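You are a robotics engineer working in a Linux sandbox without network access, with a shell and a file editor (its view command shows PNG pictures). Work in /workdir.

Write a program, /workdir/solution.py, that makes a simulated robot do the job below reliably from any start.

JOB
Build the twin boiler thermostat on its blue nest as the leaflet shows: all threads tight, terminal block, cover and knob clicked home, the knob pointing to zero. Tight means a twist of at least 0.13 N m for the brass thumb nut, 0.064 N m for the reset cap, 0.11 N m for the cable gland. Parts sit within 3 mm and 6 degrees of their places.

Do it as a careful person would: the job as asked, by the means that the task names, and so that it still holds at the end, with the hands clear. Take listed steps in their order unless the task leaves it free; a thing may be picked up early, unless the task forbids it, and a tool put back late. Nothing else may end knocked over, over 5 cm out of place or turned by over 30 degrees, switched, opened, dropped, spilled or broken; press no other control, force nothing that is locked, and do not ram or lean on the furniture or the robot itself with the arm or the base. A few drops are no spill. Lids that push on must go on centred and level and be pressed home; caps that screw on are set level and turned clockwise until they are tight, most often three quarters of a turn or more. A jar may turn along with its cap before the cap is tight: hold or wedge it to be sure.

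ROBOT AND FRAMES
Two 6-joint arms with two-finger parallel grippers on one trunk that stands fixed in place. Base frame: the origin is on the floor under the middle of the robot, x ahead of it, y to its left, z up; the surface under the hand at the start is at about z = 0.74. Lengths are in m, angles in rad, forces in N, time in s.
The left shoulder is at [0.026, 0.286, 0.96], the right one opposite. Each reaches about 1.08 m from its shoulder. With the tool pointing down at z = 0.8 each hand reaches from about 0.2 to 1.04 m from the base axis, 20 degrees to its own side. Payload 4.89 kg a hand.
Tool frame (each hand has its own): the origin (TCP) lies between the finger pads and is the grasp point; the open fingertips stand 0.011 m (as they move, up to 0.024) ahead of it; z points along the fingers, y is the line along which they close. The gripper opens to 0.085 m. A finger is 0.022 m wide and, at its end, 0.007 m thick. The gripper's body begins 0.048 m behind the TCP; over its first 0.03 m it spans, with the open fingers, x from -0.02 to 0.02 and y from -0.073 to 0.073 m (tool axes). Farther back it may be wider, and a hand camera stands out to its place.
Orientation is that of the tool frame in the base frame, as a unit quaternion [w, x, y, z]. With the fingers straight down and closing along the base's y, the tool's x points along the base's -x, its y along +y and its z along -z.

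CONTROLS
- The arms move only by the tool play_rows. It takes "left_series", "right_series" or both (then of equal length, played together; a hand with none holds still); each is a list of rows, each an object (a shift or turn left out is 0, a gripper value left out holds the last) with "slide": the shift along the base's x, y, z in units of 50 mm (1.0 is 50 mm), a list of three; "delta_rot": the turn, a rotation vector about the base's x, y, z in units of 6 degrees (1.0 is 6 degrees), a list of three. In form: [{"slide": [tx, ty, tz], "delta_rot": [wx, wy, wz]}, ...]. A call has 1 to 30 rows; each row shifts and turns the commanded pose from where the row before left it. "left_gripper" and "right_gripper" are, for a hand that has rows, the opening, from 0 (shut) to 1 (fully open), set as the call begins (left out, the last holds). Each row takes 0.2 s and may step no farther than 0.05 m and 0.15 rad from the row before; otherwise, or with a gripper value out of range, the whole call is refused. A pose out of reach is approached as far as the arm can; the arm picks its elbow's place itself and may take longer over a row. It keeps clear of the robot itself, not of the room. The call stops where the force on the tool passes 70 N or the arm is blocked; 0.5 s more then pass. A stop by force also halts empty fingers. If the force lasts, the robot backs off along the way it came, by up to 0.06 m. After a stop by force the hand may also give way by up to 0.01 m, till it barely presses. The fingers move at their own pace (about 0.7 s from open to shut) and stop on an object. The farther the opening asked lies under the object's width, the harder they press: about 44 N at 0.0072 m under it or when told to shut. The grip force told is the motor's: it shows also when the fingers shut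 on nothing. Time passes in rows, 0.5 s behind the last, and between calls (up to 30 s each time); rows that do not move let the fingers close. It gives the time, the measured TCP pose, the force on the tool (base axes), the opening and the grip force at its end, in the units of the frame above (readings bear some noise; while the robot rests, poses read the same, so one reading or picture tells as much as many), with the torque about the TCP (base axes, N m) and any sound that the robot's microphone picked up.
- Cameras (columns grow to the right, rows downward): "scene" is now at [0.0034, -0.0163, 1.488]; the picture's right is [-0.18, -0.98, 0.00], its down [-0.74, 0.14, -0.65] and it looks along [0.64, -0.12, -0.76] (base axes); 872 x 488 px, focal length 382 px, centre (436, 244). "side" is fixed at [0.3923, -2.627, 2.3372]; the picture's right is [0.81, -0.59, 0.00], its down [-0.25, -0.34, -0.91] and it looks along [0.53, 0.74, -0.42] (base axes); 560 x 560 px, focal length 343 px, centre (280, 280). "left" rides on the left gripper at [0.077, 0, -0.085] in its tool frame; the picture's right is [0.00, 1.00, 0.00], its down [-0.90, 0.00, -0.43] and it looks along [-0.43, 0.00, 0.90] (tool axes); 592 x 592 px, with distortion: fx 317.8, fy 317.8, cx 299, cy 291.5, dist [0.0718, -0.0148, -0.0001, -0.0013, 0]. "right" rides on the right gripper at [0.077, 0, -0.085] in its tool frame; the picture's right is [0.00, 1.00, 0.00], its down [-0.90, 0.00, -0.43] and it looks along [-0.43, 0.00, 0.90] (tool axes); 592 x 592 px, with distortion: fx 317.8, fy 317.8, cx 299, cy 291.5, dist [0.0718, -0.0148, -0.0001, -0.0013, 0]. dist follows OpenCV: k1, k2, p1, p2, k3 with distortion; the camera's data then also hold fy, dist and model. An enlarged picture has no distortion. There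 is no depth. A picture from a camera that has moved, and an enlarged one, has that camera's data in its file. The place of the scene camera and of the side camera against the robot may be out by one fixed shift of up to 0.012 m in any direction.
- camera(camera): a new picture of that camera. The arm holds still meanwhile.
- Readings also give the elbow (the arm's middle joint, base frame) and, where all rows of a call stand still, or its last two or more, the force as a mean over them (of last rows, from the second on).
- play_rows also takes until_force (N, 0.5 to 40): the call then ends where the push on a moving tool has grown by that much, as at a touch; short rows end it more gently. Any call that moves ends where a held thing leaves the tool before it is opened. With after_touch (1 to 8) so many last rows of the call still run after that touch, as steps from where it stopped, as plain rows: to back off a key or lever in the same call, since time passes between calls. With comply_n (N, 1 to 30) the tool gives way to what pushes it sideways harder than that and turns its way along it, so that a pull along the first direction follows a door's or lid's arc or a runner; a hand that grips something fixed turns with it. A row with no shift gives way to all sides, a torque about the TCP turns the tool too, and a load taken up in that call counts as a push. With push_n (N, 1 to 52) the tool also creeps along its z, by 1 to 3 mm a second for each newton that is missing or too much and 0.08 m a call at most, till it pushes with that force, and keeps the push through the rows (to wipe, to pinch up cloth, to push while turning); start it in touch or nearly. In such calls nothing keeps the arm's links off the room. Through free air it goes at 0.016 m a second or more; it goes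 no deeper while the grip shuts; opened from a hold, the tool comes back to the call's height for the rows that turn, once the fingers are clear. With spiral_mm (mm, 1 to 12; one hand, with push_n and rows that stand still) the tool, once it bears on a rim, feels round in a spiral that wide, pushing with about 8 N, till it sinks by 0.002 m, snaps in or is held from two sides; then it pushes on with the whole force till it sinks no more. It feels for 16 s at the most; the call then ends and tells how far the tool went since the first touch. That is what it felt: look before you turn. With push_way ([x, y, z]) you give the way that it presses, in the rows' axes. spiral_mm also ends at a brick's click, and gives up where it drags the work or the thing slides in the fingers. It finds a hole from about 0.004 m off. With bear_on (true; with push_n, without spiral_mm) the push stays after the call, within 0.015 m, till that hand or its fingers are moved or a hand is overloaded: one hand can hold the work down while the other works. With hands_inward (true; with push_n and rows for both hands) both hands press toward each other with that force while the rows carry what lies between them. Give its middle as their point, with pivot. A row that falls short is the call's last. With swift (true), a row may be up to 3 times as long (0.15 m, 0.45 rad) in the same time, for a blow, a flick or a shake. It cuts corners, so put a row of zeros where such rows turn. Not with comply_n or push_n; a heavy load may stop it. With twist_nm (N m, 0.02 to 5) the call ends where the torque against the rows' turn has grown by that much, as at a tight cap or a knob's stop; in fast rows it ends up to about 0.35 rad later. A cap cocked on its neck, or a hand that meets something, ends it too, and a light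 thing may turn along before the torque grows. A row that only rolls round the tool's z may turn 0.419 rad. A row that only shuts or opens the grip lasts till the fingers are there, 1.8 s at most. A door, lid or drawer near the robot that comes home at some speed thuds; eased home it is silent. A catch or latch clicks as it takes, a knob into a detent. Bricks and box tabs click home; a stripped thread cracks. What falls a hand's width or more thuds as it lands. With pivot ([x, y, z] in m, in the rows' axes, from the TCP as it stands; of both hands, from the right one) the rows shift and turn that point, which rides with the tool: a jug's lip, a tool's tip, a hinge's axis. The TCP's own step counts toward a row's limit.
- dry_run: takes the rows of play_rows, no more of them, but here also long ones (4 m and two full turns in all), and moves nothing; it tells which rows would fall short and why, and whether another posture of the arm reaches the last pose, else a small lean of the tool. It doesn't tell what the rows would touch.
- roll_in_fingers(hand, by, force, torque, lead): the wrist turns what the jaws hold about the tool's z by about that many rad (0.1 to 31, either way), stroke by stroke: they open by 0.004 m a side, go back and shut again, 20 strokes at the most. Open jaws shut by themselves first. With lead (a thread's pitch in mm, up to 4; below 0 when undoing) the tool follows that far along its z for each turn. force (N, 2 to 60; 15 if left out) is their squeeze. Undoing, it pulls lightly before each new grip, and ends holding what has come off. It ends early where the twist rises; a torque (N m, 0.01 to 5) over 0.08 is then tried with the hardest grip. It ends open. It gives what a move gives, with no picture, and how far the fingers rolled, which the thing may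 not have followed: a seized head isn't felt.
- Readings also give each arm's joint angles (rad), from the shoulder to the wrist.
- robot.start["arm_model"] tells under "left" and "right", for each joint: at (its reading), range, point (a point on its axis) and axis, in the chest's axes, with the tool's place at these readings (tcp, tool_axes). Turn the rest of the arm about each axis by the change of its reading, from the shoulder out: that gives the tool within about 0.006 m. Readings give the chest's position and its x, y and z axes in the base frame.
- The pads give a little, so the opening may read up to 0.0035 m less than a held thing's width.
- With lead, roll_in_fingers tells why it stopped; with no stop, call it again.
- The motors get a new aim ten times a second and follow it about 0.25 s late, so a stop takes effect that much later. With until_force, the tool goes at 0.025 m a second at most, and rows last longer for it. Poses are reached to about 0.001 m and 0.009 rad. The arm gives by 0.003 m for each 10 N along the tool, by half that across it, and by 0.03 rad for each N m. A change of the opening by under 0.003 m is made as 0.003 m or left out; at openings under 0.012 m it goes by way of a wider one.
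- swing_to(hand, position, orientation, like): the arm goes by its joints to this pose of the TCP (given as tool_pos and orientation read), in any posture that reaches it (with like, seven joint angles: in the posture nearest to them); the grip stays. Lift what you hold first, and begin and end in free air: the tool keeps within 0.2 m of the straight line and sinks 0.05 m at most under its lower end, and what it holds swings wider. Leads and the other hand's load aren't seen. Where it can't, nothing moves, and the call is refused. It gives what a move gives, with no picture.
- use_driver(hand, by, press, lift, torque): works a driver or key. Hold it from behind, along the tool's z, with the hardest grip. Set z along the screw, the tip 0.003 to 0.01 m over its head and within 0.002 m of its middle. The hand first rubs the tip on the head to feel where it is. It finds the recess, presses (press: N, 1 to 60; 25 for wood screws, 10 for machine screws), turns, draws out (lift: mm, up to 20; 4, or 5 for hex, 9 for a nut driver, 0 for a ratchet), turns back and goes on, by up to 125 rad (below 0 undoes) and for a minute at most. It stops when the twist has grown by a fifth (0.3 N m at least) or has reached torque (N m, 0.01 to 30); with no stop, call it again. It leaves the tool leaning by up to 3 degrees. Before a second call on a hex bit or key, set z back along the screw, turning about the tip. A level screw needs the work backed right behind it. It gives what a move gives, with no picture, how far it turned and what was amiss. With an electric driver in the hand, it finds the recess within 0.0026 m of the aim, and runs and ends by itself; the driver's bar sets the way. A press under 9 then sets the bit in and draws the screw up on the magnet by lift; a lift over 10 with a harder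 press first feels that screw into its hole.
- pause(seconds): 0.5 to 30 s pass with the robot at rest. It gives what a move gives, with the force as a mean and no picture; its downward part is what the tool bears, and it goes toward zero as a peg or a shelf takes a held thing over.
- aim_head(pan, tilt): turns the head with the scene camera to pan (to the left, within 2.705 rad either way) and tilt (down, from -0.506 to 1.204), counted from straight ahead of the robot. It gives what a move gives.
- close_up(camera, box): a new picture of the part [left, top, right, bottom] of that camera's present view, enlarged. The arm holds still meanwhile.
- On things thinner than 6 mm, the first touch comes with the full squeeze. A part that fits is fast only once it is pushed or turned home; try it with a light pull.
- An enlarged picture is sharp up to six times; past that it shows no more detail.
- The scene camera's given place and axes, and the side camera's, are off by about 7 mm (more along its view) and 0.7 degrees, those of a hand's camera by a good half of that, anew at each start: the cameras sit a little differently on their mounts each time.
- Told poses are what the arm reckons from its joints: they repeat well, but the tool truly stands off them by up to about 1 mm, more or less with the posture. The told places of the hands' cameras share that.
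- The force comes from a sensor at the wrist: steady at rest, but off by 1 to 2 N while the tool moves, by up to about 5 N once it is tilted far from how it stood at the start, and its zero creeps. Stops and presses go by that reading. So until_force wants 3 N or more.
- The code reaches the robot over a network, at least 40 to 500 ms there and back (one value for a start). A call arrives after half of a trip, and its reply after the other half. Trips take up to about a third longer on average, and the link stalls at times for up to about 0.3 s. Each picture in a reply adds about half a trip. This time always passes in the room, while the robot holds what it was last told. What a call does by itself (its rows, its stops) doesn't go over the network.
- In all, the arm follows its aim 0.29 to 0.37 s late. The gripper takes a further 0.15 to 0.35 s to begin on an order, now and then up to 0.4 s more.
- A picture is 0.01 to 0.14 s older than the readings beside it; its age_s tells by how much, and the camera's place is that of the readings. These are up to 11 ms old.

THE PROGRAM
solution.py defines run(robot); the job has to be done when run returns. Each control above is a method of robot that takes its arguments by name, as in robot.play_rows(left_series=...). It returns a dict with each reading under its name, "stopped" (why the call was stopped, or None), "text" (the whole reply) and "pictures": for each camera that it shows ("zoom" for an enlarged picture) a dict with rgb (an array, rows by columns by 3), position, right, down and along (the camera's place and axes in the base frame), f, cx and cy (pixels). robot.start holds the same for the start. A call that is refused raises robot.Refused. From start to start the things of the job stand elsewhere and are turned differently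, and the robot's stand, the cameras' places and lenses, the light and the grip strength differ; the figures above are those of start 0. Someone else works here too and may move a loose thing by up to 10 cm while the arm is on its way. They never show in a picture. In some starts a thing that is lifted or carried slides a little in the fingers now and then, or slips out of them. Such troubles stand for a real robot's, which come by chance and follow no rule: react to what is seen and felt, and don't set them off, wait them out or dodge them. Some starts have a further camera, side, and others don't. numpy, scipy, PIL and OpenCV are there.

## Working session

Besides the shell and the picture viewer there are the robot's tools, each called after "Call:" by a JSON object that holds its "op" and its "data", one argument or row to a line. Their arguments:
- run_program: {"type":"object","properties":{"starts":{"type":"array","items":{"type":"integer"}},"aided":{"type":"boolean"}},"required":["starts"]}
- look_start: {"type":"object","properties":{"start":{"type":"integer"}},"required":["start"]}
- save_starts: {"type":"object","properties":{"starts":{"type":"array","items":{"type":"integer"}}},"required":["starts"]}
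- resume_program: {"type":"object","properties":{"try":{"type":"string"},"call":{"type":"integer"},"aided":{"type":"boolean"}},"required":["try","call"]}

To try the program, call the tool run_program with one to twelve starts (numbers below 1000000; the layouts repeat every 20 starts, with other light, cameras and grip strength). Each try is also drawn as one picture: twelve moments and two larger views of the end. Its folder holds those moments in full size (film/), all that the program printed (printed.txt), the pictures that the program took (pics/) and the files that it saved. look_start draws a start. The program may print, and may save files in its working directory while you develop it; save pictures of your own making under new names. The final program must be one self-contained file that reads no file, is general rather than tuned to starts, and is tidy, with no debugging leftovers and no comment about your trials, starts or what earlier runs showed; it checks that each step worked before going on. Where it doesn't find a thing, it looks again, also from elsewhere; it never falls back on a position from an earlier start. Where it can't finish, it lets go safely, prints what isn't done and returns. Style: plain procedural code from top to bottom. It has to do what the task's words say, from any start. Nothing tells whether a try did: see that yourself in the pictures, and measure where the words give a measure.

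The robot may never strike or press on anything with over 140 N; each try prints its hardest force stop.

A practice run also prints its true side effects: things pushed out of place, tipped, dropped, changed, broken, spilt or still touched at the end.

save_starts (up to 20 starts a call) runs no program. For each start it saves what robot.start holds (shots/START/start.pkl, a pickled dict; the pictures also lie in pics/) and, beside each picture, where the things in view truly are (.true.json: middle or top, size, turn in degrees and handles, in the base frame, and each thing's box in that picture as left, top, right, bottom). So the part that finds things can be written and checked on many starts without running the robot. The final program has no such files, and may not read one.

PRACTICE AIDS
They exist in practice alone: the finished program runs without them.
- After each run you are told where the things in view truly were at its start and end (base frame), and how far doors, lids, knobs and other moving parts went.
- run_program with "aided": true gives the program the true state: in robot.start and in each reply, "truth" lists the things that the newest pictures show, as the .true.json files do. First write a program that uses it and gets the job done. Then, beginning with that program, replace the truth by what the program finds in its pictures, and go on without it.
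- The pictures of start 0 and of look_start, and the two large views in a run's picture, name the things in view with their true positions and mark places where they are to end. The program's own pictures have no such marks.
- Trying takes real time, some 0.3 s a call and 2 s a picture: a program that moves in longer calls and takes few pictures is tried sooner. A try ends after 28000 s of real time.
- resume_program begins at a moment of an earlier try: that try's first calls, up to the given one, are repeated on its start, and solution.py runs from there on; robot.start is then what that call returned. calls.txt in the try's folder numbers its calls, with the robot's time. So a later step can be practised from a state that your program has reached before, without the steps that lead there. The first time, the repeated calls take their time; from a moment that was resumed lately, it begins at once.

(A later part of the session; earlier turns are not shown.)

```bash
cd /workdir; for f in dev/harness.py dev/main1.py dev/exp1.py dev/env.py dev/vw.py dev/build.sh dev/ov.py dev/sub.py dev/detect.py; do echo "#### $f"; cat $f; done
```

```text
#### dev/harness.py

# ================================================================ DEV HARNESS
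import os, sys, pickle, time, glob
sys.path.insert(0,'/workdir/dev')
np.set_printoptions(precision=2,suppress=True,linewidth=170)
_src=open('/workdir/dev/env.py').read(); exec(_src[_src.index('def overlay'):_src.index('def rectify')])
H=SimpleNamespace(cmd={},n=0,t=0,log=open('log.txt','w'),pic=0,start=int(os.getcwd().split('start')[-1].split('_')[0]),t0=time.time(),last=None)
os.makedirs('ov',exist_ok=True); os.makedirs('vw',exist_ok=True)
_print=print
def print(*a,**k):
    _print(*a,**k); _print(*a,file=H.log,flush=True)
def log(*a): _print(*a,file=H.log,flush=True)
_order=order
def order(name,**a):
    hh=a.get('hand') or a.get('camera') or ('left' if 'left_series' in a else 'right')
    raw=lambda:frame(Rotation.from_quat(np.roll(cell.reading[hh+'_orientation'],-1)).as_matrix(),cell.reading[hh+'_tool_pos'])
    if hh in SIDE and hh not in H.cmd: H.cmd[hh]=raw()
    r=_order(name,**a); err=''
    if hh in SIDE:
        for row in a.get(hh+'_series',[]): H.cmd[hh]=frame(turn(np.radians(6*np.array(row.get('delta_rot',[0,0,0.]))))@H.cmd[hh][:3,:3],H.cmd[hh][:3,3]+.05*np.array(row.get('slide',[0,0,0.])))
        err=f"e{(raw()-H.cmd[hh])[:3,3]*1000}{np.degrees(rotvec(raw()[:3,:3]@H.cmd[hh][:3,:3].T))}"
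        if r['stopped'] or 'push_n' in a or name=='roll_in_fingers' or np.linalg.norm((raw()-H.cmd[hh])[:3,3])>.005: H.cmd[hh]=raw(); err+='!'
        if name=='close_up': log('      pic',err)
    H.n+=1; H.t=r.get('t',H.t); H.last=r
    if name!='close_up':
        h=a.get('hand') or ('left' if 'left_series' in a else 'right')
        rest={k:(len(v) if k.endswith('series') else round(v,3) if isinstance(v,float) else v) for k,v in a.items()}
        extra={k:v for k,v in r.items() if not k.startswith(('left','right','chest','head','pictures','text','truth')) and k!='t' and v}
        p=apply(inverse(cell.nest),tool(h)[:3,3])*1000 if cell.nest is not None else 0
        log(f"    #{H.n} {H.t:.1f} {name} {rest} -> {p} F{np.array(r[h+'_ft_force']).round(1)} Tz{r[h+'_wrist_torque'][2]:.3f} gap{finger_gap(h):.1f} g{r[h+'_gripper_force']:.0f} {err}",{k:str(v)[:90] for k,v in extra.items()} or '')
        if name!='play_rows' or 'push_n' in a or 'twist_nm' in a or 'ound' in r['text'] or ('!' in err and not r['stopped']): log('       |',' / '.join(l for l in r['text'].split('\n') if not l.startswith(('left_','right_','chest','head','t:','truth')))[:700])
    return r
MODELS={id(k.model):n for n,k in KINDS.items()}; MODELS.update({id(m):n for n,(m,_) in FIXTURES.items()})
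def keepview(v):
    if not hasattr(v,'file'):
        v.file=f'vw/{H.n}.pkl'
    return v.file
def delta(new,old,model):
    d=(apply(new,model.middle)-apply(old,model.middle))*1000; return f"d{d} r{np.degrees(rotvec(new[:3,:3]@old[:3,:3].T))}"
def snap(tag,view,items,others=()):
    im=overlay(view,items,None,420,others,k=1,rad=9); cv2.putText(im,f'{H.n} {tag}',(3,14),0,.5,(0,255,255),1,cv2.LINE_AA)
    H.pic+=1; cv2.imwrite(f'ov/{H.n:04d}_{H.pic:04d}_{tag.split()[0]}.jpg',im,[cv2.IMWRITE_JPEG_QUALITY,85])
def dump(tag,**kw):
    def enc(x):
        if isinstance(x,SimpleNamespace) and hasattr(x,'rgb'):
            return dict(view=1,png=cv2.imencode('.jpg',x.rgb[...,::-1],[cv2.IMWRITE_JPEG_QUALITY,97,cv2.IMWRITE_JPEG_SAMPLING_FACTOR,cv2.IMWRITE_JPEG_SAMPLING_FACTOR_444])[1],f=x.f,centre=x.centre,told=x.told,camera=x.camera,blockers=enc(x.blockers),tool=getattr(x,'tool',None),gap=finger_gap(x.camera) if x.camera in SIDE else 0)
        if isinstance(x,SimpleNamespace) and hasattr(x,'slabs'): return ('model',MODELS.get(id(x),'leaflet' if x is LEAFLET else 'panel' if x is BACK_PANEL else 'gripper'))
        if isinstance(x,(list,tuple)): return [enc(y) for y in x]
        return x
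    pickle.dump(dict({k:enc(v) for k,v in kw.items()},mount=dict(MOUNT_ERROR),cream=dict(CREAM),nest=cell.nest),open(f'vw/{H.n:04d}_{H.pic:04d}_{tag}.pkl','wb'))
_refit=refit
def refit(kind,pose,views,reach,spread,others=()):
    new,s=_refit(kind,pose,views,reach,spread,others); ride=views[-1].told is CAMERA_MOUNT
    log(f"      fit {kind.name}{' in hand' if ride else ''} v{len(views)} {delta(new,pose,kind.model)} s{s:.2f}"+(f" at {apply(new,kind.model.middle)*1000}" if ride else ''))
    snap(f"{kind.name}{' hand' if ride else ''} {s:.2f}",views[-1],[(kind.model,new)],others); dump(kind.name,views=views,pose=pose,new=new,others=others,ride=ride); return new,s
_fit_group=fit_group
def fit_group(things,pivot,views,reach,spread,others=()):
    m,s=_fit_group(things,pivot,views,reach,spread,others)
    if sys._getframe(1).f_code.co_name!='fit_pose':
        log(f"      group v{len(views)} d{(apply(m,pivot[:3,3])-pivot[:3,3])*1000} r{np.degrees(rotvec(m[:3,:3]))} s{s:.2f}")
        snap(f'group {s:.2f}',views[-1],[(a,m@b) for a,b in things]); dump('group',views=views,things=things,pivot=pivot,motion=m)
    return m,s
_plan_move=plan_move
def plan_move(part,goals,things):
    t=time.time(); m=_plan_move(part,goals,things)
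    tl=lambda T:f"{np.degrees(np.arccos(min(1,-T[2,2]))):.0f}"
    if m is None: print('  no plan',part.kind.name)
    else: print(f"  [{H.n} t{H.t:.0f} r{time.time()-H.t0:.0f}] plan {part.kind.name} at {apply(inverse(cell.nest)@part.pose,part.kind.model.middle)*1000} {m.hand} w{m.width:.0f} z{apply(inverse(part.pose)@m.take,[0,0,fingertip(m.width)*MM])[2]*1000:.1f} {tl(m.take)}>{tl(m.leave)} way{m.way[2]:.1f} n{m.moves} to {m.target.base} c{m.cost:.0f} {time.time()-t:.0f}s")
    return m
def checkpoint(tag):
    if cell.held is not None: return
    st={k:v for k,v in vars(cell).items() if k not in('robot','parts','walls','fixtures','views')}
    st['parts']=[{**vars(p),'kind':p.kind.name} for p in cell.parts]; st['leaflet']=cell.walls[0][1]
    os.makedirs('/workdir/keep/ck',exist_ok=True); pickle.dump((st,dict(MOUNT_ERROR),dict(CREAM),H.n),open(f'/workdir/keep/ck/{H.start}_{H.t:.2f}.pkl','wb'))
    print(f'CHECKPOINT call {H.n} t {H.t:.2f} {tag}')
def restore(robot):
    H.t=robot.start['t']
    if H.t==0: return False
    f=min(glob.glob(f'/workdir/keep/ck/{H.start}_*.pkl'),key=lambda f:abs(float(f.split('_')[-1][:-4])-H.t)); print('restore',f,H.t)
    st,m,c,H.n=pickle.load(open(f,'rb')); MOUNT_ERROR.update(m); CREAM.update(c); lf=st.pop('leaflet'); parts=st.pop('parts'); vars(cell).update(st); set_nest(cell.nest)
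    cell.walls=[(LEAFLET,lf),(BACK_PANEL,cell.nest)]; cell.parts=[SimpleNamespace(**{**p,'kind':KINDS[p['kind']]}) for p in parts]
    cell.reading.update({k:v for k,v in robot.start.items() if k.startswith(tuple(SIDE))}); return True
def cached_survey():
    exec(_src[_src.index('def load_survey'):_src.index('LAYOUTS=')].replace("    d['truth']=","    #"),globals())
    L=H.start%20; d=survey(L); cal=pickle.load(open(f'/workdir/keep/survey/cal{L}.pkl','rb'))
    for h in SIDE: balance(h,[v for v in d['vs'] if v.camera==h]); cell.offset[h]=cell.nest[:3,3]-cal[h][1][:3,3]; cell.drift[h]=cell.offset[h].copy()
    lf,found=pickle.load(open(f'/workdir/keep/survey/found{L}.pkl','rb'))
    cell.walls=[(LEAFLET,lf),(BACK_PANEL,cell.nest)]; cell.parts=[SimpleNamespace(kind=KINDS[n],pose=p,base=None,seated=False) for n,p in found]
    travel('left',park_pose('left')); cell.working=None; travel('right',park_pose('right')); cell.working=None
#### dev/main1.py
def shift_part(part,goals):
    for _ in range(5):
        plan=plan_move(part,goals(),obstacles(part))
        if plan is None: return False
        if not take(part,plan):
            print('  take failed')
            if part.pose is None or cell.held: return False
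            continue
        if not put(part,plan): print('  put failed'); return cell.held is None and plan.moves==1
        if plan.moves==1: return True
        checkpoint('hop')
def run(robot):
    cell.robot=robot; cell.reading=dict(robot.start)
    if not restore(robot): cached_survey()
    for part in [p for p in cell.parts if p.kind.name=='sensor' and not p.base]:
        if not shift_part(part,lambda:[s for s in resting_stops(part.kind,obstacles(part)) if s.base]): return
        checkpoint('staged')
    for name,seat in STEPS[sum(p.seated for p in cell.parts):UPTO]:
        part=[p for p in cell.parts if p.kind.name==name and not p.seated][0]
        if not shift_part(part,lambda:[stop_at(cell.nest@ON_NEST@seat,'nest',True)]): return
        checkpoint(name)
#### dev/exp1.py
exec(open('/workdir/dev/main1.py').read().split('def run')[0])
def spin(hand,total,step,lead=0,pre=0,post=0,**o):
    n=int(np.ceil(abs(total)/step)); start=tool(hand); r0=roll_of(hand)
    rows=[{}]*pre+[{'delta_rot':(start[:3,2]*np.degrees(total/n)/6).tolist()}]*n+[{}]*post
    rows=[dict({'slide':[0,0,0]},**r) for r in rows]
    r=order('play_rows',**{hand+'_series':rows},**o); return r, roll_of(hand)-r0
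def roll_of(hand): return posture(hand,tool(hand)[None])[0][0,5]
def profile(hand,step,n,limit):
    out=[]; tot=0
    for k in range(n):
        r,d=spin(hand,step,.4,post=3); tot+=d; out.append(f"{tot:.2f}:{r[hand+'_wrist_torque'][2]:.2f}"+(r.get('heard') or ''))
        if abs(r[hand+'_wrist_torque'][2])>limit or r.get('heard') or roll_of(hand)>2.9: break
    print('  profile',' '.join(out))
def regrip(part,roll,dz=0,gap=0):
    hand=part.hand; spin(hand,roll-roll_of(hand),.41,pre=4,**{hand+'_gripper':(part.width+7)/85})
    play(hand,[shifted(tool(hand),-dz*MM*UP)]*2,gap)
_fasten=fasten
def fasten(part,wanted,short):
    hand=part.hand; name=part.kind.name
    if name not in('nut','gland','cap'): return _fasten(part,wanted,short)
    pitch={'nut':.8,'gland':1.2,'cap':1.}[name]; total=0
    for k in range(10):
        r,d=spin(hand,2.85-roll_of(hand),.41,twist_nm=.09); total+=d
        print(f"  stroke {k} t{H.t:.0f} turned {d:.2f} total {total:.1f} z {tool(hand)[2,3]*1000:.1f} Tz {r[hand+'_wrist_torque'][2]} F {r[hand+'_ft_force']} stopped {bool(r['stopped'])} heard {r.get('heard')}")
        if r['stopped']: break
        regrip(part,-2.85,pitch*d/6.28,part.width-4)
    regrip(part,0); spin(hand,-1.5,.2); regrip(part,-2.8)
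    profile(hand,.1,30,.075)
    spin(hand,-1.5,.2) if roll_of(hand)>-1.4 else (regrip(part,0),spin(hand,-1.5,.2))
    r=order('roll_in_fingers',hand=hand,by=12,force=15,torque={'nut':.17,'gland':.15,'cap':.09}[name],lead=pitch); print('  ',{k:v for k,v in r.items() if k not in('text','pictures') and not k.startswith(('left','right','chest','head'))})
    regrip(part,-2.8)
    profile(hand,.015,14,.7); profile(hand,.06,26,.7)
def run(robot):
    cell.robot=robot; cell.reading=dict(robot.start)
    if not restore(robot): cached_survey()
    todo=[s for s in STEPS if s[0] in (('chassis','bridge','nut') if H.start==20 else ('chassis','cover','gland','cap'))]
    for name,seat in todo[sum(p.seated for p in cell.parts):]:
        part=[p for p in cell.parts if p.kind.name==name and not p.seated][0]
        if not shift_part(part,lambda:[stop_at(cell.nest@ON_NEST@seat,'nest',True)]): return
        checkpoint(name)
#### dev/env.py
"""dev: exec the source files into one namespace"""
import glob,sys,pickle,time,os,json
sys.path.insert(0,'/workdir/dev')
for _f in sorted(glob.glob('/workdir/src/*.py')): exec(compile(open(_f).read(),_f,'exec'))
np.set_printoptions(precision=3,suppress=True,linewidth=170)
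from sheet import sheet
def overlay(view,items,crop=None,size=None,others=(),k=2,col=(255,0,255),rad=12):
    im=cv2.resize(view.rgb[...,::-1],None,fx=k,fy=k,interpolation=cv2.INTER_CUBIC); U=[np.zeros((0,2))]
    for model,pose in items:
        local=inverse(eye_pose(view))@pose
        ch=facing_edges(model,inverse(local)[:3,3]); ch=ch[unblocked(view,model,pose,model.points[ch],[o for o in items if o[1] is not pose]+list(others))]
        U.append((pixels(view,apply(local,model.points[ch]))+.5)*k-.5)
    U=np.concatenate(U)
    lo=np.zeros(2,int); hi=np.array(im.shape[1::-1])
    if crop and len(U):
        c=(U.min(0)+U.max(0))/2; r=min((U.max(0)-U.min(0)).max()/2*float(crop)*1.1+8,hi.min()/2); lo=np.clip(c-r,0,hi-2*r).astype(int); hi=lo+int(2*r)
    im=im[lo[1]:hi[1],lo[0]:hi[0]]; s=(size or 592)/im.shape[1]; im=cv2.resize(im,None,fx=s,fy=s,interpolation=cv2.INTER_AREA if s<1 else cv2.INTER_CUBIC)
    for u in (U-lo+.5)*s-.5: cv2.circle(im,tuple((u*16).round().astype(int).tolist()),rad,col,-1,cv2.LINE_AA,4)
    return im
def rectify(view,pose,xr,yr,k,z=0):
    X,Y=np.meshgrid(np.arange(xr[0],xr[1],1/k),np.arange(yr[1],yr[0],-1/k)); P=np.stack([X,Y,X*0+z],-1)*MM
    return lookup(view.rgb,pixels(view,apply(inverse(eye_pose(view))@pose,P)))[...,::-1].copy()
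def load_survey(s):
    d=pickle.load(open(f'/workdir/keep/survey/{s}.pkl','rb'))
    for i,v in enumerate(d['views']):
        v.rgb=cv2.imdecode(v.png,1)[...,::-1].copy(); v.i=i; v.whole=None
        if v.camera in SIDE: v.blockers=[(gripper_shape(round(v.gap),6),v.tool)]
    return d
def survey(L):
    d=load_survey(L); cal=pickle.load(open(f'/workdir/keep/survey/cal{L}.pkl','rb'))
    for h in cal: MOUNT_ERROR[h]=cal[h][0]
    N=cal['right'][1].copy(); N[:3,3]=(N[:3,3]+cal['left'][1][:3,3])/2; set_nest(N); cell.table=N[2,3]
    d['vs']=[v for v in d['views'] if v.tag in('survey','near')]
    for v in d['views']:
        if v.camera in SIDE: v.told=shifted(v.told,N[:3,3]-cal[v.camera][1][:3,3]); v.blockers=[(m,shifted(p,N[:3,3]-cal[v.camera][1][:3,3])) for m,p in v.blockers]
    d['truth']=json.load(open(f'/workdir/shots/{L}/pics/000_scene.true.json'))['things']
    return d
LAYOUTS=(0,1,2,3,4,5,6,7,8,9,12,16)
#### dev/vw.py
exec(open('/workdir/dev/env.py').read())
def model_of(n): return KINDS[n].model if n in KINDS else FIXTURES[n][0] if n in FIXTURES else {'leaflet':LEAFLET,'panel':BACK_PANEL}[n]
def loadvw(f):
    d=pickle.load(open(f,'rb')); MOUNT_ERROR.update(d['mount']); CREAM.update(d['cream']); set_nest(d['nest']); cell.table=d['nest'][2,3]
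    def dec(x,gap=0):
        if isinstance(x,dict) and x.get('view'):
            v=SimpleNamespace(**x); v.rgb=cv2.imdecode(x['png'],1)[...,::-1].copy(); v.cache={}; v.whole=None; v.blockers=dec(x['blockers'],x['gap'])
            if np.allclose(v.told,CAMERA_MOUNT): v.told=CAMERA_MOUNT
            return v
        if isinstance(x,tuple) and x[0]=='model': return gripper_shape(round(gap),6) if x[1]=='gripper' else model_of(x[1])
        if isinstance(x,list): return [dec(y,gap) for y in x]
        return x
    out=SimpleNamespace(**{k:dec(v) for k,v in d.items()}); out.name=f.split('_')[-1][:-4]; out.n=int(os.path.basename(f)[:4]); out.f=f
    return out
def files(run,name='*'): return sorted(glob.glob(f'/workdir/runs/{run}*/vw/*_{name}.pkl'))
#### dev/build.sh
#!/bin/bash
# build.sh [main file] [extra python line]
cd /workdir; cat src/*.py > solution.py
if [ -n "$1" ]; then cat dev/harness.py dev/$1.py >> solution.py; echo "$2" >> solution.py; fi
python3 -m py_compile solution.py
#### dev/ov.py
import sys,glob,cv2,os
sys.path.insert(0,'/workdir/dev')
from sheet import sheet
d=glob.glob(f'/workdir/runs/{sys.argv[1]}*')[0] if not os.path.isdir('/workdir/runs/'+sys.argv[1]) else '/workdir/runs/'+sys.argv[1]
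a,b=int(sys.argv[2]),int(sys.argv[3]); pat=sys.argv[4] if len(sys.argv)>4 else ''
F=[f for f in sorted(glob.glob(d+'/ov/*.jpg')) if a<=int(os.path.basename(f)[:4])<=b and pat in os.path.basename(f)]
F=list({os.path.basename(f)[:4]:f for f in F}.values())
n=len(F); sheet([cv2.imread(f) for f in F],'/workdir/view/s.jpg',4 if n<=12 else 5 if n<=20 else 6 if n<=30 else 8,420 if n<=12 else 360 if n<=20 else 300 if n<=30 else 240)
#### dev/sub.py
def sub(f,a,b,n=1):
    f=f if f.startswith('/') else '/workdir/'+f
    s=open(f).read(); assert a in s,(f,a); open(f,'w').write(s.replace(a,b) if n==0 else s.replace(a,b,n))
def between(f,a,b,new):
    """replace from the start of a up to (not including) b; b=None: to the end"""
    f=f if f.startswith('/') else '/workdir/'+f
    s=open(f).read(); i=s.index(a); j=len(s) if b is None else s.index(b,i+1); open(f,'w').write(s[:i]+new+s[j:])
#### dev/detect.py
exec(open('/workdir/dev/env.py').read())
DEBUG=bool(os.environ.get('D'))
NAMES={'block':'terminal'}
for L in map(int,sys.argv[1:]):
    t0=time.time(); d=survey(L); vs=d['vs']
    for h in SIDE: balance(h,[v for v in vs if v.camera==h])
    lf=find_leaflet(vs+d['views'][:1]); s=0; q=inverse(cell.nest)@lf; lf2,s2=lf,s; q2=inverse(cell.nest)@lf2
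    print(L,'leaflet',q[:2,3]*1000,np.degrees(rotvec(q[:3,:3])[2]).round(1),round(s,2),round(time.time()-t0))
    known=list(cell.fixtures.values())+[(LEAFLET,lf2)]; found=[]; msg=[]
    for name,kind in list(KINDS.items())*2:
        t1=time.time(); n=COUNTS.get(name,1)
        T=[t for t in d['truth'] if NAMES.get(t['name'].split()[-1],t['name'].split()[-1])==name and 'centre' in t]
        for _ in range(n-sum(a==name for a,_ in found)):
            p=search(kind,vs,np.array([-.62,-.21]),np.array([.62,.4]),known)
            if p is None: msg.append(f'MISSING {name}'); break
            p,e,c=p.pose,p.edges,p.colours; err=min([np.linalg.norm(apply(p,kind.model.middle)-t['centre'])*1000 for t in T],default=-1) if len(T)==n else 0
            known.append((kind.model,p)); found.append((name,p)); msg.append(f'{name} {e:.2f}/{c:.2f}'+(f' ERR{err:.0f}' if err>4 else ''))
        if time.time()-t1>4: msg.append(f'({time.time()-t1:.0f}s)')
    print(L,round(time.time()-t0),'s:','; '.join(msg),flush=True)
    pickle.dump((lf2,found),open(f'/workdir/keep/survey/found{L}.pkl','wb'))
    ims=[overlay(v,[(LEAFLET,lf)],None,190,rad=12) for v in sorted(vs,key=lambda v:-share_in_view(v,LEAFLET,lf))[:2]]
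    for name,p in found:
        m=KINDS[name].model; V=views_of(m,p,vs); V=sorted(V,key=lambda v:-len(sampled_skin(v,m,p,known)[0])/len(m.skin)-share_in_view(v,m,p))[:1]
        ims+=[overlay(v,[(m,p)],1.15,190,rad=8) for v in V]
    sheet(ims,f'/workdir/view/found{L}.jpg',11)
```

```bash
cd /workdir; ls runs/009_start23 | head -20; grep -v '^    #\|      pic\|       |' runs/008_start23/log.txt | cut -c1-170 | head -120
```

```text
calls.txt
film
film.png
log.txt
ov
pics
printed.txt
solution.py
vw
  [0 t0 r3] plan sensor at [31.93 -1.52 45.69] left w36 z68.2 8>0 way1.0 n1 to rack c8 1s
      fit sensor v1 d[ 0.32 -1.19 -0.61] r[-1.73 -1.3   0.25] s0.75
      fit sensor v2 d[ 0.64 -0.05 -0.67] r[-0.13 -0.85  0.04] s0.74
      fit sensor in hand v1 d[-0.07 -0.69 -0.01] r[-0.25 -0.14 -0.  ] s0.66 at [-0.41 -0.05 53.13]
      fit sensor in hand v1 d[-0.94 -0.11  0.74] r[ 0.03 -0.66  0.  ] s0.68 at [-1.35 -0.16 53.87]
      fit sensor in hand v1 d[-0.15 -0.04 -0.02] r[-0.   -0.27  0.  ] s0.68 at [-1.51 -0.2  53.85]
      group v1 d[-0.37 -0.14 -0.53] r[-0.01 -0.01  0.02] s0.84
      fit sensor in hand v1 d[-0.19 -0.05  0.  ] r[ 0.01 -0.31  0.  ] s0.68 at [-1.54 -0.21 53.87]
      group v2 d[-0.41 -0.18 -0.32] r[-0.02 -0.01  0.02] s0.81
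  short -0.13
      fit sensor v1 d[-1.34 -0.16  0.5 ] r[-0.18  0.63  0.  ] s0.65
  there True 1.8222464800102562
CHECKPOINT call 22 t 37.00 staged
  [22 t37 r84] plan sensor at [-187.35  -38.75   11.02] left w36 z68.0 3>1 way1.0 n2 to None c18 7s
      fit sensor v1 d[-0.13  0.42 -0.23] r[-0.88 -1.81 -1.41] s0.67
      fit sensor v2 d[ 0.21 -0.22 -0.97] r[-0.02  0.03  0.13] s0.63
      fit sensor in hand v1 d[0.47 0.02 0.05] r[-0.12 -0.13  0.44] s0.62 at [30.82  0.03 22.87]
      fit sensor in hand v1 d[ 0.24  0.01 -0.22] r[ 0.01 -0.38 -0.02] s0.62 at [31.06  0.04 22.65]
      fit sensor in hand v1 d[ 0.03 -0.23 -0.  ] r[ 0.19  0.01 -0.69] s0.62 at [31.09 -0.19 22.65]
      fit sensor in hand v1 d[ 0.04  0.08 -0.09] r[-0.02  0.08  0.07] s0.63 at [31.1   0.11 22.56]
  short -1.24
      fit sensor v1 d[ 0.44 -0.34 -0.06] r[ 0.15 -0.1   0.42] s0.68
  there True 1.356603013484984
CHECKPOINT call 41 t 72.40 hop
  [41 t72 r158] plan sensor at [-459.49  160.13    9.82] left w36 z70.7 62>15 way1.0 n1 to rack c12 1s
      fit sensor v1 d[-0.19 -0.93  0.01] r[-0.85  0.12 -0.56] s0.70
      fit sensor v2 d[-0.1   0.11  0.17] r[-0.15  0.01 -0.03] s0.62
      fit sensor in hand v1 d[ 0.21 -0.14  0.01] r[-0.3   0.07  0.08] s0.62 at [14.4   0.05 53.34]
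      fit sensor in hand v1 d[ 0.05  0.04 -0.02] r[-0.05  0.08  0.01] s0.63 at [14.45  0.09 53.32]
      fit sensor in hand v1 d[ 1.28 -0.53 -0.73] r[ 0.64  2.09 -0.19] s0.54 at [15.73 -0.44 52.59]
      group v1 d[-0.36 -0.06 -0.33] r[-0.01 -0.01  0.14] s0.76
      fit sensor in hand v1 d[ 0.58 -0.06 -0.3 ] r[ 0.09  0.82 -0.03] s0.57 at [15.03  0.03 53.02]
      group v2 d[-0.29 -0.17 -0.51] r[-0.01 -0.03  0.15] s0.75
  short 0.51
      fit sensor v1 d[-0.69 -0.11 -0.23] r[-0.67  0.08  0.  ] s0.72
  there True 0.9511590391092329
CHECKPOINT call 62 t 108.20 staged
  [62 t108 r236] plan chassis at [-234.99 -125.05   42.71] left w42 z6.5 0>0 way1.0 n1 to nest c6 1s
      fit chassis v1 d[-0.41  0.07  0.82] r[-0.1  -0.2  -0.04] s0.73
      fit chassis v2 d[-0.04  0.    0.1 ] r[ 0.03 -0.03  0.  ] s0.70
      fit chassis in hand v1 d[-0.01  0.44  0.06] r[0.05 0.02 0.08] s0.64 at [-11.98  -0.02  -5.17]
      fit chassis in hand v1 d[-0.02  0.01  0.2 ] r[ 0.01  0.   -0.01] s0.64 at [-12.    -0.01  -4.97]
      fit chassis in hand v1 d[-0.13  0.04  0.28] r[-0.02  0.09  0.  ] s0.69 at [-12.13   0.03  -4.68]
      group v1 d[-0.35 -0.01  0.59] r[-0.01  0.01 -0.03] s0.44
      fit chassis in hand v1 d[-0.13  0.03  0.23] r[-0.03  0.08 -0.02] s0.63 at [-12.13   0.02  -4.74]
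      group v2 d[-0.48 -0.05  0.35] r[-0.01  0.01  0.01] s0.70
  short -0.56
      fit chassis v1 d[ 0.17 -0.09  0.38] r[ 0.07 -0.22  0.02] s0.74
  there True 0.4788845379297421
CHECKPOINT call 83 t 137.30 chassis
  [83 t137 r306] plan sensor at [-270.    80.    43.5] left w36 z68.2 0>0 way1.0 n1 to nest c8 1s
      fit sensor v1 d[-1.7  -0.1   0.01] r[-0.33  0.95  0.  ] s0.68
      fit sensor v2 d[ 0.38 -0.09  0.  ] r[-0.08 -0.54  0.  ] s0.66
      fit sensor in hand v1 d[-0.23 -0.07  0.  ] r[ 0.13 -0.1   0.  ] s0.62 at [-0.28 -0.21 52.99]
      fit sensor in hand v1 d[-1.28 -0.14  0.87] r[ 0.14 -1.09 -0.  ] s0.64 at [-1.55 -0.35 53.86]
      fit sensor in hand v1 d[-0.25 -0.12  0.43] r[ 0.09 -0.02  0.  ] s0.68 at [-1.8  -0.46 54.29]
      group v1 d[-0.21 -0.11 -0.38] r[0.03 0.1  0.02] s0.76
      fit sensor in hand v1 d[-0.33 -0.15  0.44] r[ 0.11 -0.13  0.  ] s0.67 at [-1.89 -0.5  54.3 ]
      group v2 d[-0.23 -0.05 -0.21] r[0.05 0.15 0.01] s0.76
  short 0.2
      fit sensor v1 d[ 0.19  0.08 -0.22] r[ 0.06 -0.24 -0.  ] s0.76
  there True 0.9022081411508446
CHECKPOINT call 104 t 171.40 sensor
  [104 t171 r378] plan sensor at [-200.    80.    43.5] left w36 z68.2 0>0 way1.0 n1 to nest c8 1s
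      fit sensor v1 d[-2.06  0.03 -0.08] r[-0.56  1.34  0.  ] s0.67
      fit sensor v2 d[0.49 0.3  0.47] r[ 0.45 -0.81 -0.  ] s0.64
      fit sensor in hand v1 d[ 0.   -0.35  0.05] r[ 0.1  -0.09 -0.  ] s0.58 at [ 0.16 -0.21 53.4 ]
      fit sensor in hand v1 d[-1.63 -0.1   1.24] r[-0.04 -1.31 -0.01] s0.61 at [-1.48 -0.31 54.63]
      fit sensor in hand v1 d[-0.95  0.46  0.94] r[-0.93 -0.54 -0.02] s0.69 at [-2.43  0.15 55.58]
      group v1 d[-0.32 -0.19  0.15] r[-0.    0.19 -0.14] s0.80
      fit sensor in hand v1 d[-0.95 -0.29  0.95] r[ 0.38 -0.52  0.01] s0.67 at [-2.43 -0.6  55.59]
      group v2 d[-0.36 -0.25 -0.12] r[-0.01  0.24 -0.15] s0.78
  short -1.34
      fit sensor v1 d[ 0.23 -0.29  0.54] r[-0.42 -0.3  -0.  ] s0.76
  there True 1.2230815422574348
CHECKPOINT call 125 t 205.60 sensor
  [125 t206 r461] plan deck at [ 27.83 -85.71  15.22] left w48 z8.7 30>30 way1.0 n2 to None c15 7s
      fit deck v1 d[-0.79  0.03  0.56] r[-0.01 -0.02 -0.01] s0.87
      fit deck v2 d[ 0.24 -0.07 -0.32] r[-0.03 -0.05 -0.01] s0.85
      fit deck in hand v1 d[ 0.17  0.05 -0.04] r[ 0.14 -0.12  0.04] s0.85 at [9.65 0.03 7.74]
      fit deck in hand v1 d[ 0.12  0.   -0.2 ] r[0.05 0.02 0.02] s0.84 at [9.77 0.03 7.54]
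      fit deck in hand v1 d[-0.05 -0.03  0.04] r[ 0.04 -0.01  0.01] s0.83 at [ 9.72 -0.    7.58]
      fit deck in hand v1 d[ 0.   -0.03 -0.01] r[0.04 0.   0.02] s0.84 at [9.77 0.   7.53]
  short 0.27
      fit deck v1 d[-0.56 -0.05  0.11] r[ 0.   -0.03 -0.09] s0.86
  there True 0.9719168015335677
CHECKPOINT call 144 t 238.40 hop
  [144 t238 r531] plan deck at [-100.   -130.81   15.9 ] right w48 z2.0 0>0 way1.0 n1 to nest c7 0s
      fit deck v1 d[0.3  0.08 0.06] r[ 0.   -0.01 -0.06] s0.86
      fit deck v2 d[ 0.06  0.02 -0.34] r[ 0.   -0.02 -0.  ] s0.85
      fit deck in hand v1 d[0.23 0.03 0.08] r[ 0.01 -0.07  0.01] s0.82 at [ 0.81 -0.15  8.02]
      fit deck in hand v1 d[-0.11  0.02  0.19] r[-0.02 -0.15  0.01] s0.82 at [ 0.7  -0.13  8.21]
      fit deck in hand v1 d[-0.03  0.01  0.01] r[-0.03  0.02  0.  ] s0.80 at [ 0.67 -0.12  8.22]
      group v1 d[ 0.59 -0.37 -0.88] r[-0.    0.09 -0.02] s0.68
      fit deck in hand v1 d[-0.    0.01 -0.01] r[-0.02 -0.01  0.02] s0.80 at [ 0.7  -0.12  8.19]
      group v2 d[ 0.61 -0.38 -0.84] r[ 0.    0.08 -0.03] s0.64
  short 1.35
      fit deck v1 d[ 0.41  0.09 -0.03] r[ 0.07 -0.16 -0.03] s0.75
  there True 1.4733950057753926
CHECKPOINT call 166 t 274.00 deck
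  [166 t274 r634] plan deck at [-122.75  144.99   15.39] left w48 z2.0 0>0 way1.0 n1 to nest c7 0s
      fit deck v1 d[-0.39 -0.2   0.46] r[ 0.01 -0.    0.07] s0.85
      fit deck v2 d[ 0.04  0.08 -0.51] r[ 0.03 -0.01  0.03] s0.82
      fit deck in hand v1 d[-0.21 -0.63 -0.08] r[ 0.01 -0.24 -0.25] s0.77 at [-9.85 -0.05  7.7 ]
      fit deck in hand v1 d[ 0.13  0.01 -0.19] r[-0.09 -0.04 -0.02] s0.77 at [-9.72 -0.04  7.51]
      fit deck in hand v1 d[-0.06  0.01  0.05] r[0.02 0.06 0.05] s0.78 at [-9.78 -0.03  7.56]
      group v1 d[0.45 0.69 0.89] r[ 0.01 -0.05 -0.01] s0.64
      fit deck in hand v1 d[-0.01  0.01  0.  ] r[0.04 0.05 0.04] s0.77 at [-9.73 -0.02  7.51]
      group v2 d[0.24 0.57 0.34] r[-0.    0.03 -0.02] s0.63
  short -0.01
      fit deck v1 d[0.24 0.59 0.28] r[-0.07 -0.07 -0.34] s0.75
  there True 0.5389129387000393
CHECKPOINT call 188 t 313.40 deck
```

```bash
cd /workdir; sed -n 1,75p runs/009_start23/log.txt | cut -c1-220; ls runs/*.png runs/*/*.png 2>/dev/null | head
```

```text
restore /workdir/keep/ck/23_313.40.pkl 313.5
  [188 t314 r574] plan pin at [-394.07   12.86   10.42] left w12 z16.3 0>0 way1.0 n1 to nest c9 1s
    #189 317.9 play_rows {'left_series': 13, 'left_gripper': 0.207} -> [-393.77   13.05  100.61] F[0.1 1.  0.5] Tz-0.020 gap17.6 g0 e[0.34 0.31 0.09][ 0.07 -0.13 -0.33] 
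      pic e[0.34 0.31 0.09][ 0.07 -0.13 -0.33]
      fit pin v1 d[-0.59 -0.29 -0.02] r[ 0. -0. -0.] s0.84
    #191 319.4 play_rows {'left_series': 1} -> [-392.13   11.47   90.56] F[0.1 1.2 1. ] Tz-0.010 gap17.6 g0 e[-0.37 -1.01  0.16][ 0.07 -0.36 -0.2 ] 
    #192 321.8 play_rows {'left_series': 8, 'until_force': 6.0} -> [-394.43   12.17   55.06] F[0.4 1.  0.7] Tz0.000 gap17.6 g0 e[-0.44 -0.27 -0.28][ 0.18  0.1  -0.07] 
      pic e[-0.44 -0.27 -0.28][ 0.18  0.1  -0.07]
      fit pin v2 d[ 0.25  0.04 -0.73] r[ 0.  0. -0.] s0.79
    #194 323.9 play_rows {'left_series': 4, 'until_force': 6.0} -> [-393.45   13.38   40.37] F[-0.1  0.2  0.2] Tz-0.010 gap17.6 g0 e[ 0.42 -0.64  0.32][ 0.18 -0.02  0.06] 
    #195 325.2 play_rows {'left_series': 1, 'left_gripper': 0.0} -> [-393.55   13.38   40.47] F[0.3 0.2 0.2] Tz0.000 gap11.5 g40 e[ 0.42 -0.54  0.42][ 0.18 -0.14 -0.4 ] 
      pic e[ 0.42 -0.54  0.42][ 0.18 -0.14 -0.4 ]
      fit pin in hand v1 d[-0.27 -0.11 -0.03] r[-0.12  0.11  0.  ] s0.52 at [ 0.72  0.16 30.77]
      fit pin in hand v1 d[-0.2  -0.01  0.36] r[-0.38  1.37 -0.  ] s0.55 at [ 0.52  0.15 31.13]
    #197 328.2 play_rows {'left_series': 8} -> [-393.38   13.22  110.42] F[0.5 0.4 0.1] Tz-0.010 gap11.5 g41 e[ 0.02 -0.74  0.62][ 0.18 -0.02 -0.4 ] 
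    #198 331.3 play_rows {'left_series': 11} -> [-35.08   0.02 184.43] F[0.4 1.8 0.1] Tz-0.010 gap11.5 g41 e[-0.01 -1.12  0.38][ 0.06 -0.25 -0.19] 
      pic e[-0.01 -1.12  0.38][ 0.06 -0.25 -0.19]
      fit pin in hand v1 d[ 0.01  0.02 -0.06] r[-0.15 -0.59  0.01] s0.59 at [ 0.52  0.18 31.08]
      pic e[-0.01 -1.12  0.38][ 0.06 -0.25 -0.19]
      group v1 d[0.13 0.53 0.08] r[-0.01  0.08  0.1 ] s0.68
    #201 334.1 play_rows {'left_series': 2} -> [-36.13  -0.47 162.99] F[0.1 0.5 0.7] Tz0.000 gap11.5 g41 e[-0.7  -0.99 -0.39][ 0.09 -0.23  0.01] 
    #202 335.4 play_rows {'left_series': 3, 'until_force': 6.0} -> [-35.83   0.83 149.49] F[0.2 0.8 0.4] Tz0.010 gap11.5 g41 e[-0.09 -1.15  0.34][ 0.11 -0.22 -0.21] 
      pic e[-0.09 -1.15  0.34][ 0.11 -0.22 -0.21]
      fit pin in hand v1 d[ 0.05  0.02 -0.15] r[-0.05 -0.73  0.01] s0.59 at [ 0.57  0.17 30.99]
      pic e[-0.09 -1.15  0.34][ 0.11 -0.22 -0.21]
      group v2 d[ 0.12  0.5  -0.07] r[-0.03  0.12  0.11] s0.67
    #205 337.8 play_rows {'left_series': 1} -> [-35.98   0.57 148.27] F[0.2 1.  0.5] Tz0.010 gap11.5 g41 e[ 0.22 -1.15  0.  ][ 0.16 -0.25 -0.43] 
    #206 340.4 play_rows {'left_series': 9, 'until_force': 8} -> [-36.88   0.37 129.57] F[0.7 0.3 0.4] Tz0.000 gap11.5 g40 e[ 0.34 -0.25  6.96][-0.3  -0.18 -0.25]! {'stopped': 'stopped in row 9 (left hand): the force on 
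  short -0.04
    #207 341.7 play_rows {'left_series': 1, 'left_gripper': 0.207} -> [-36.88   0.27 129.57] F[0.5 0.3 0.3] Tz0.000 gap17.3 g0 e[-0.1  0.   0. ][0. 0. 0.] 
    #208 344.0 play_rows {'left_series': 7} -> [-37.28   0.27 189.47] F[ 0.6  0.4 -0.4] Tz-0.030 gap17.3 g0 e[-0.33 -0.49 -0.09][0. 0. 0.] 
      pic e[-0.33 -0.49 -0.09][0. 0. 0.]
      fit pin v1 d[-0.64 -0.42  0.01] r[ 0.7 -0.2 -0. ] s0.84
  there True 0.6114665340004379
CHECKPOINT call 209 t 344.00 pin
  [209 t344 r643] plan pin at [-204.86  163.15   10.26] left w12 z16.3 1>0 way1.0 n1 to nest c9 0s
    #210 347.9 play_rows {'left_series': 9, 'left_gripper': 0.207} -> [-205.42  162.57  100.62] F[0.8 0.7 0. ] Tz-0.010 gap17.3 g0 e[-0.03 -0.54  0.18][-0.08  0.51 -0.16] 
      pic e[-0.03 -0.54  0.18][-0.08  0.51 -0.16]
      fit pin v1 d[-0.65  0.19  0.08] r[ 0. -0. -0.] s0.84
    #212 349.5 play_rows {'left_series': 1} -> [-205.04  161.76   89.65] F[-0.1  0.8  0.6] Tz0.000 gap17.3 g0 e[-0.29 -0.89 -0.59][0.12 0.25 0.16] 
    #213 351.7 play_rows {'left_series': 7, 'until_force': 6.0} -> [-205.24  162.26   56.15] F[0.4 0.4 0.3] Tz0.000 gap17.3 g0 e[-0.39 -0.79  0.13][ 0.2   0.01 -0.11] 
      pic e[-0.39 -0.79  0.13][ 0.2   0.01 -0.11]
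      fit pin v2 d[ 0.17 -0.12 -0.58] r[0. 0. 0.] s0.77
    #215 354.0 play_rows {'left_series': 5, 'until_force': 6.0} -> [-204.69  162.75   39.58] F[0.6 0.2 0.2] Tz0.000 gap17.3 g0 e[-0.32 -1.02 -0.14][0.34 0.22 0.2 ] 
    #216 355.5 play_rows {'left_series': 1, 'left_gripper': 0.0} -> [-204.59  162.75   39.78] F[0.5 0.1 0.2] Tz0.010 gap11.5 g40 e[-0.32 -1.12  0.06][0.34 0.22 0.2 ] 
      pic e[-0.32 -1.12  0.06][0.34 0.22 0.2 ]
      fit pin in hand v1 d[-0.02 -0.08  0.  ] r[0.02 0.06 0.  ] s0.53 at [ 0.01  0.17 30.03]
      fit pin in hand v1 d[-0.3  -0.03  0.51] r[0.03 0.78 0.  ] s0.54 at [-0.29  0.14 30.54]
    #218 358.5 play_rows {'left_series': 8} -> [-204.77  162.78  109.79] F[0.5 0.1 0.7] Tz0.000 gap11.5 g40 e[-0.32 -1.12 -0.04][0.34 0.22 0.2 ] 
    #219 361.2 play_rows {'left_series': 9} -> [ 11.47  -0.16 184.4 ] F[0.5 0.9 0. ] Tz-0.010 gap11.5 g41 e[-0.28 -0.43  0.43][0.13 0.03 0.01] 
      pic e[-0.28 -0.43  0.43][0.13 0.03 0.01]
      fit pin in hand v1 d[-0.26 -0.05  0.39] r[ 0.14  0.08 -0.  ] s0.60 at [-0.56  0.09 30.93]
      pic e[-0.28 -0.43  0.43][0.13 0.03 0.01]
      group v1 d[0.03 1.05 0.91] r[0.   0.03 0.02] s0.74
    #222 364.3 play_rows {'left_series': 2} -> [ 11.35  -0.33 163.17] F[1.1 0.4 0.6] Tz0.000 gap11.5 g41 e[-0.47 -0.67 -0.23][ 0.41  0.12 -0.18] 
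    #223 365.7 play_rows {'left_series': 3, 'until_force': 6.0} -> [ 11.25   0.17 148.17] F[-0.2  0.   0.4] Tz0.010 gap11.5 g40 e[-0.16 -0.81 -0.9 ][0.18 0.31 0.19] 
      pic e[-0.16 -0.81 -0.9 ][0.18 0.31 0.19]
      fit pin in hand v1 d[-0.16 -0.02  0.22] r[ 0.08 -0.13 -0.  ] s0.60 at [-0.45  0.12 30.76]
      pic e[-0.16 -0.81 -0.9 ][0.18 0.31 0.19]
      group v2 d[0.06 0.98 0.96] r[0.01 0.05 0.04] s0.74
    #226 368.2 play_rows {'left_series': 1} -> [ 10.78   0.2  149.67] F[ 0.  -0.2  0.5] Tz-0.010 gap11.5 g42 e[ 0.14 -0.4  -0.11][ 0.35 -0.13  0.06] 
    #227 370.9 play_rows {'left_series': 9, 'until_force': 8} -> [ 11.08   0.4  129.47] F[ 0.4 -0.1  1.1] Tz0.020 gap11.5 g41 e[ 0.65 -0.29  6.48][ 0.02  0.11 -0.07]! {'stopped': 'stopped in row 9 (left hand): the force 
  short -0.41
    #228 372.2 play_rows {'left_series': 1, 'left_gripper': 0.207} -> [ 11.08   0.3  129.57] F[ 0.2 -0.1  0.2] Tz0.020 gap17.9 g0 e[-0.1  0.   0.1][0. 0. 0.] 
    #229 374.3 play_rows {'left_series': 7} -> [ 10.88   0.1  189.17] F[-0.4 -0.1 -0.2] Tz-0.020 gap17.9 g0 e[-0.54  0.08 -0.3 ][0. 0. 0.] 
      pic e[-0.54  0.08 -0.3 ][0. 0. 0.]
      fit pin v1 d[-0.06  0.28 -0.08] r[ 0.33 -0.25 -0.  ] s0.86
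  there True 0.6348898511881049
CHECKPOINT call 230 t 374.30 pin
  [230 t374 r718] plan blade at [-374.51 -161.39    4.02] right w17 z2.7 1>0 way1.0 n1 to nest c7 1s
    #231 380.6 play_rows {'left_series': 17} -> [-668.91 -201.87  360.44] F[0.1 0.1 0.9] Tz-0.020 gap17.9 g0 e[-1.49 -0.6   0.18][ 0.11  0.23 -0.  ] 
    #232 386.2 play_rows {'right_series': 23, 'right_gripper': 0.271} -> [-373.56 -163.16  101.85] F[ 0.  -0.8 -0.5] Tz-0.010 gap22.4 g0 e[-0.31 -0.2   0.1 ][-0.34  0.22 -0.08] 
      pic e[-0.31 -0.2   0.1 ][-0.34  0.22 -0.08]
      fit blade v1 d[ 0.14 -0.15 -0.25] r[ 0.   -0.   -0.16] s0.86
    #234 388.1 play_rows {'right_series': 2} -> [-374.67 -161.43   76.87] F[-0.6 -0.1  0. ] Tz0.020 gap22.4 g0 e[0.26 0.49 0.46][-0.07  0.02  0.  ] 
runs/002_start0/film.png
runs/003_start0/film.png
runs/004_start0/film.png
runs/005_start0/film.png
runs/006_start12/film.png
runs/006_start16/film.png
runs/007_start20/film.png
runs/007_start21/film.png
runs/007_start22/film.png
runs/007_start23/film.png
```

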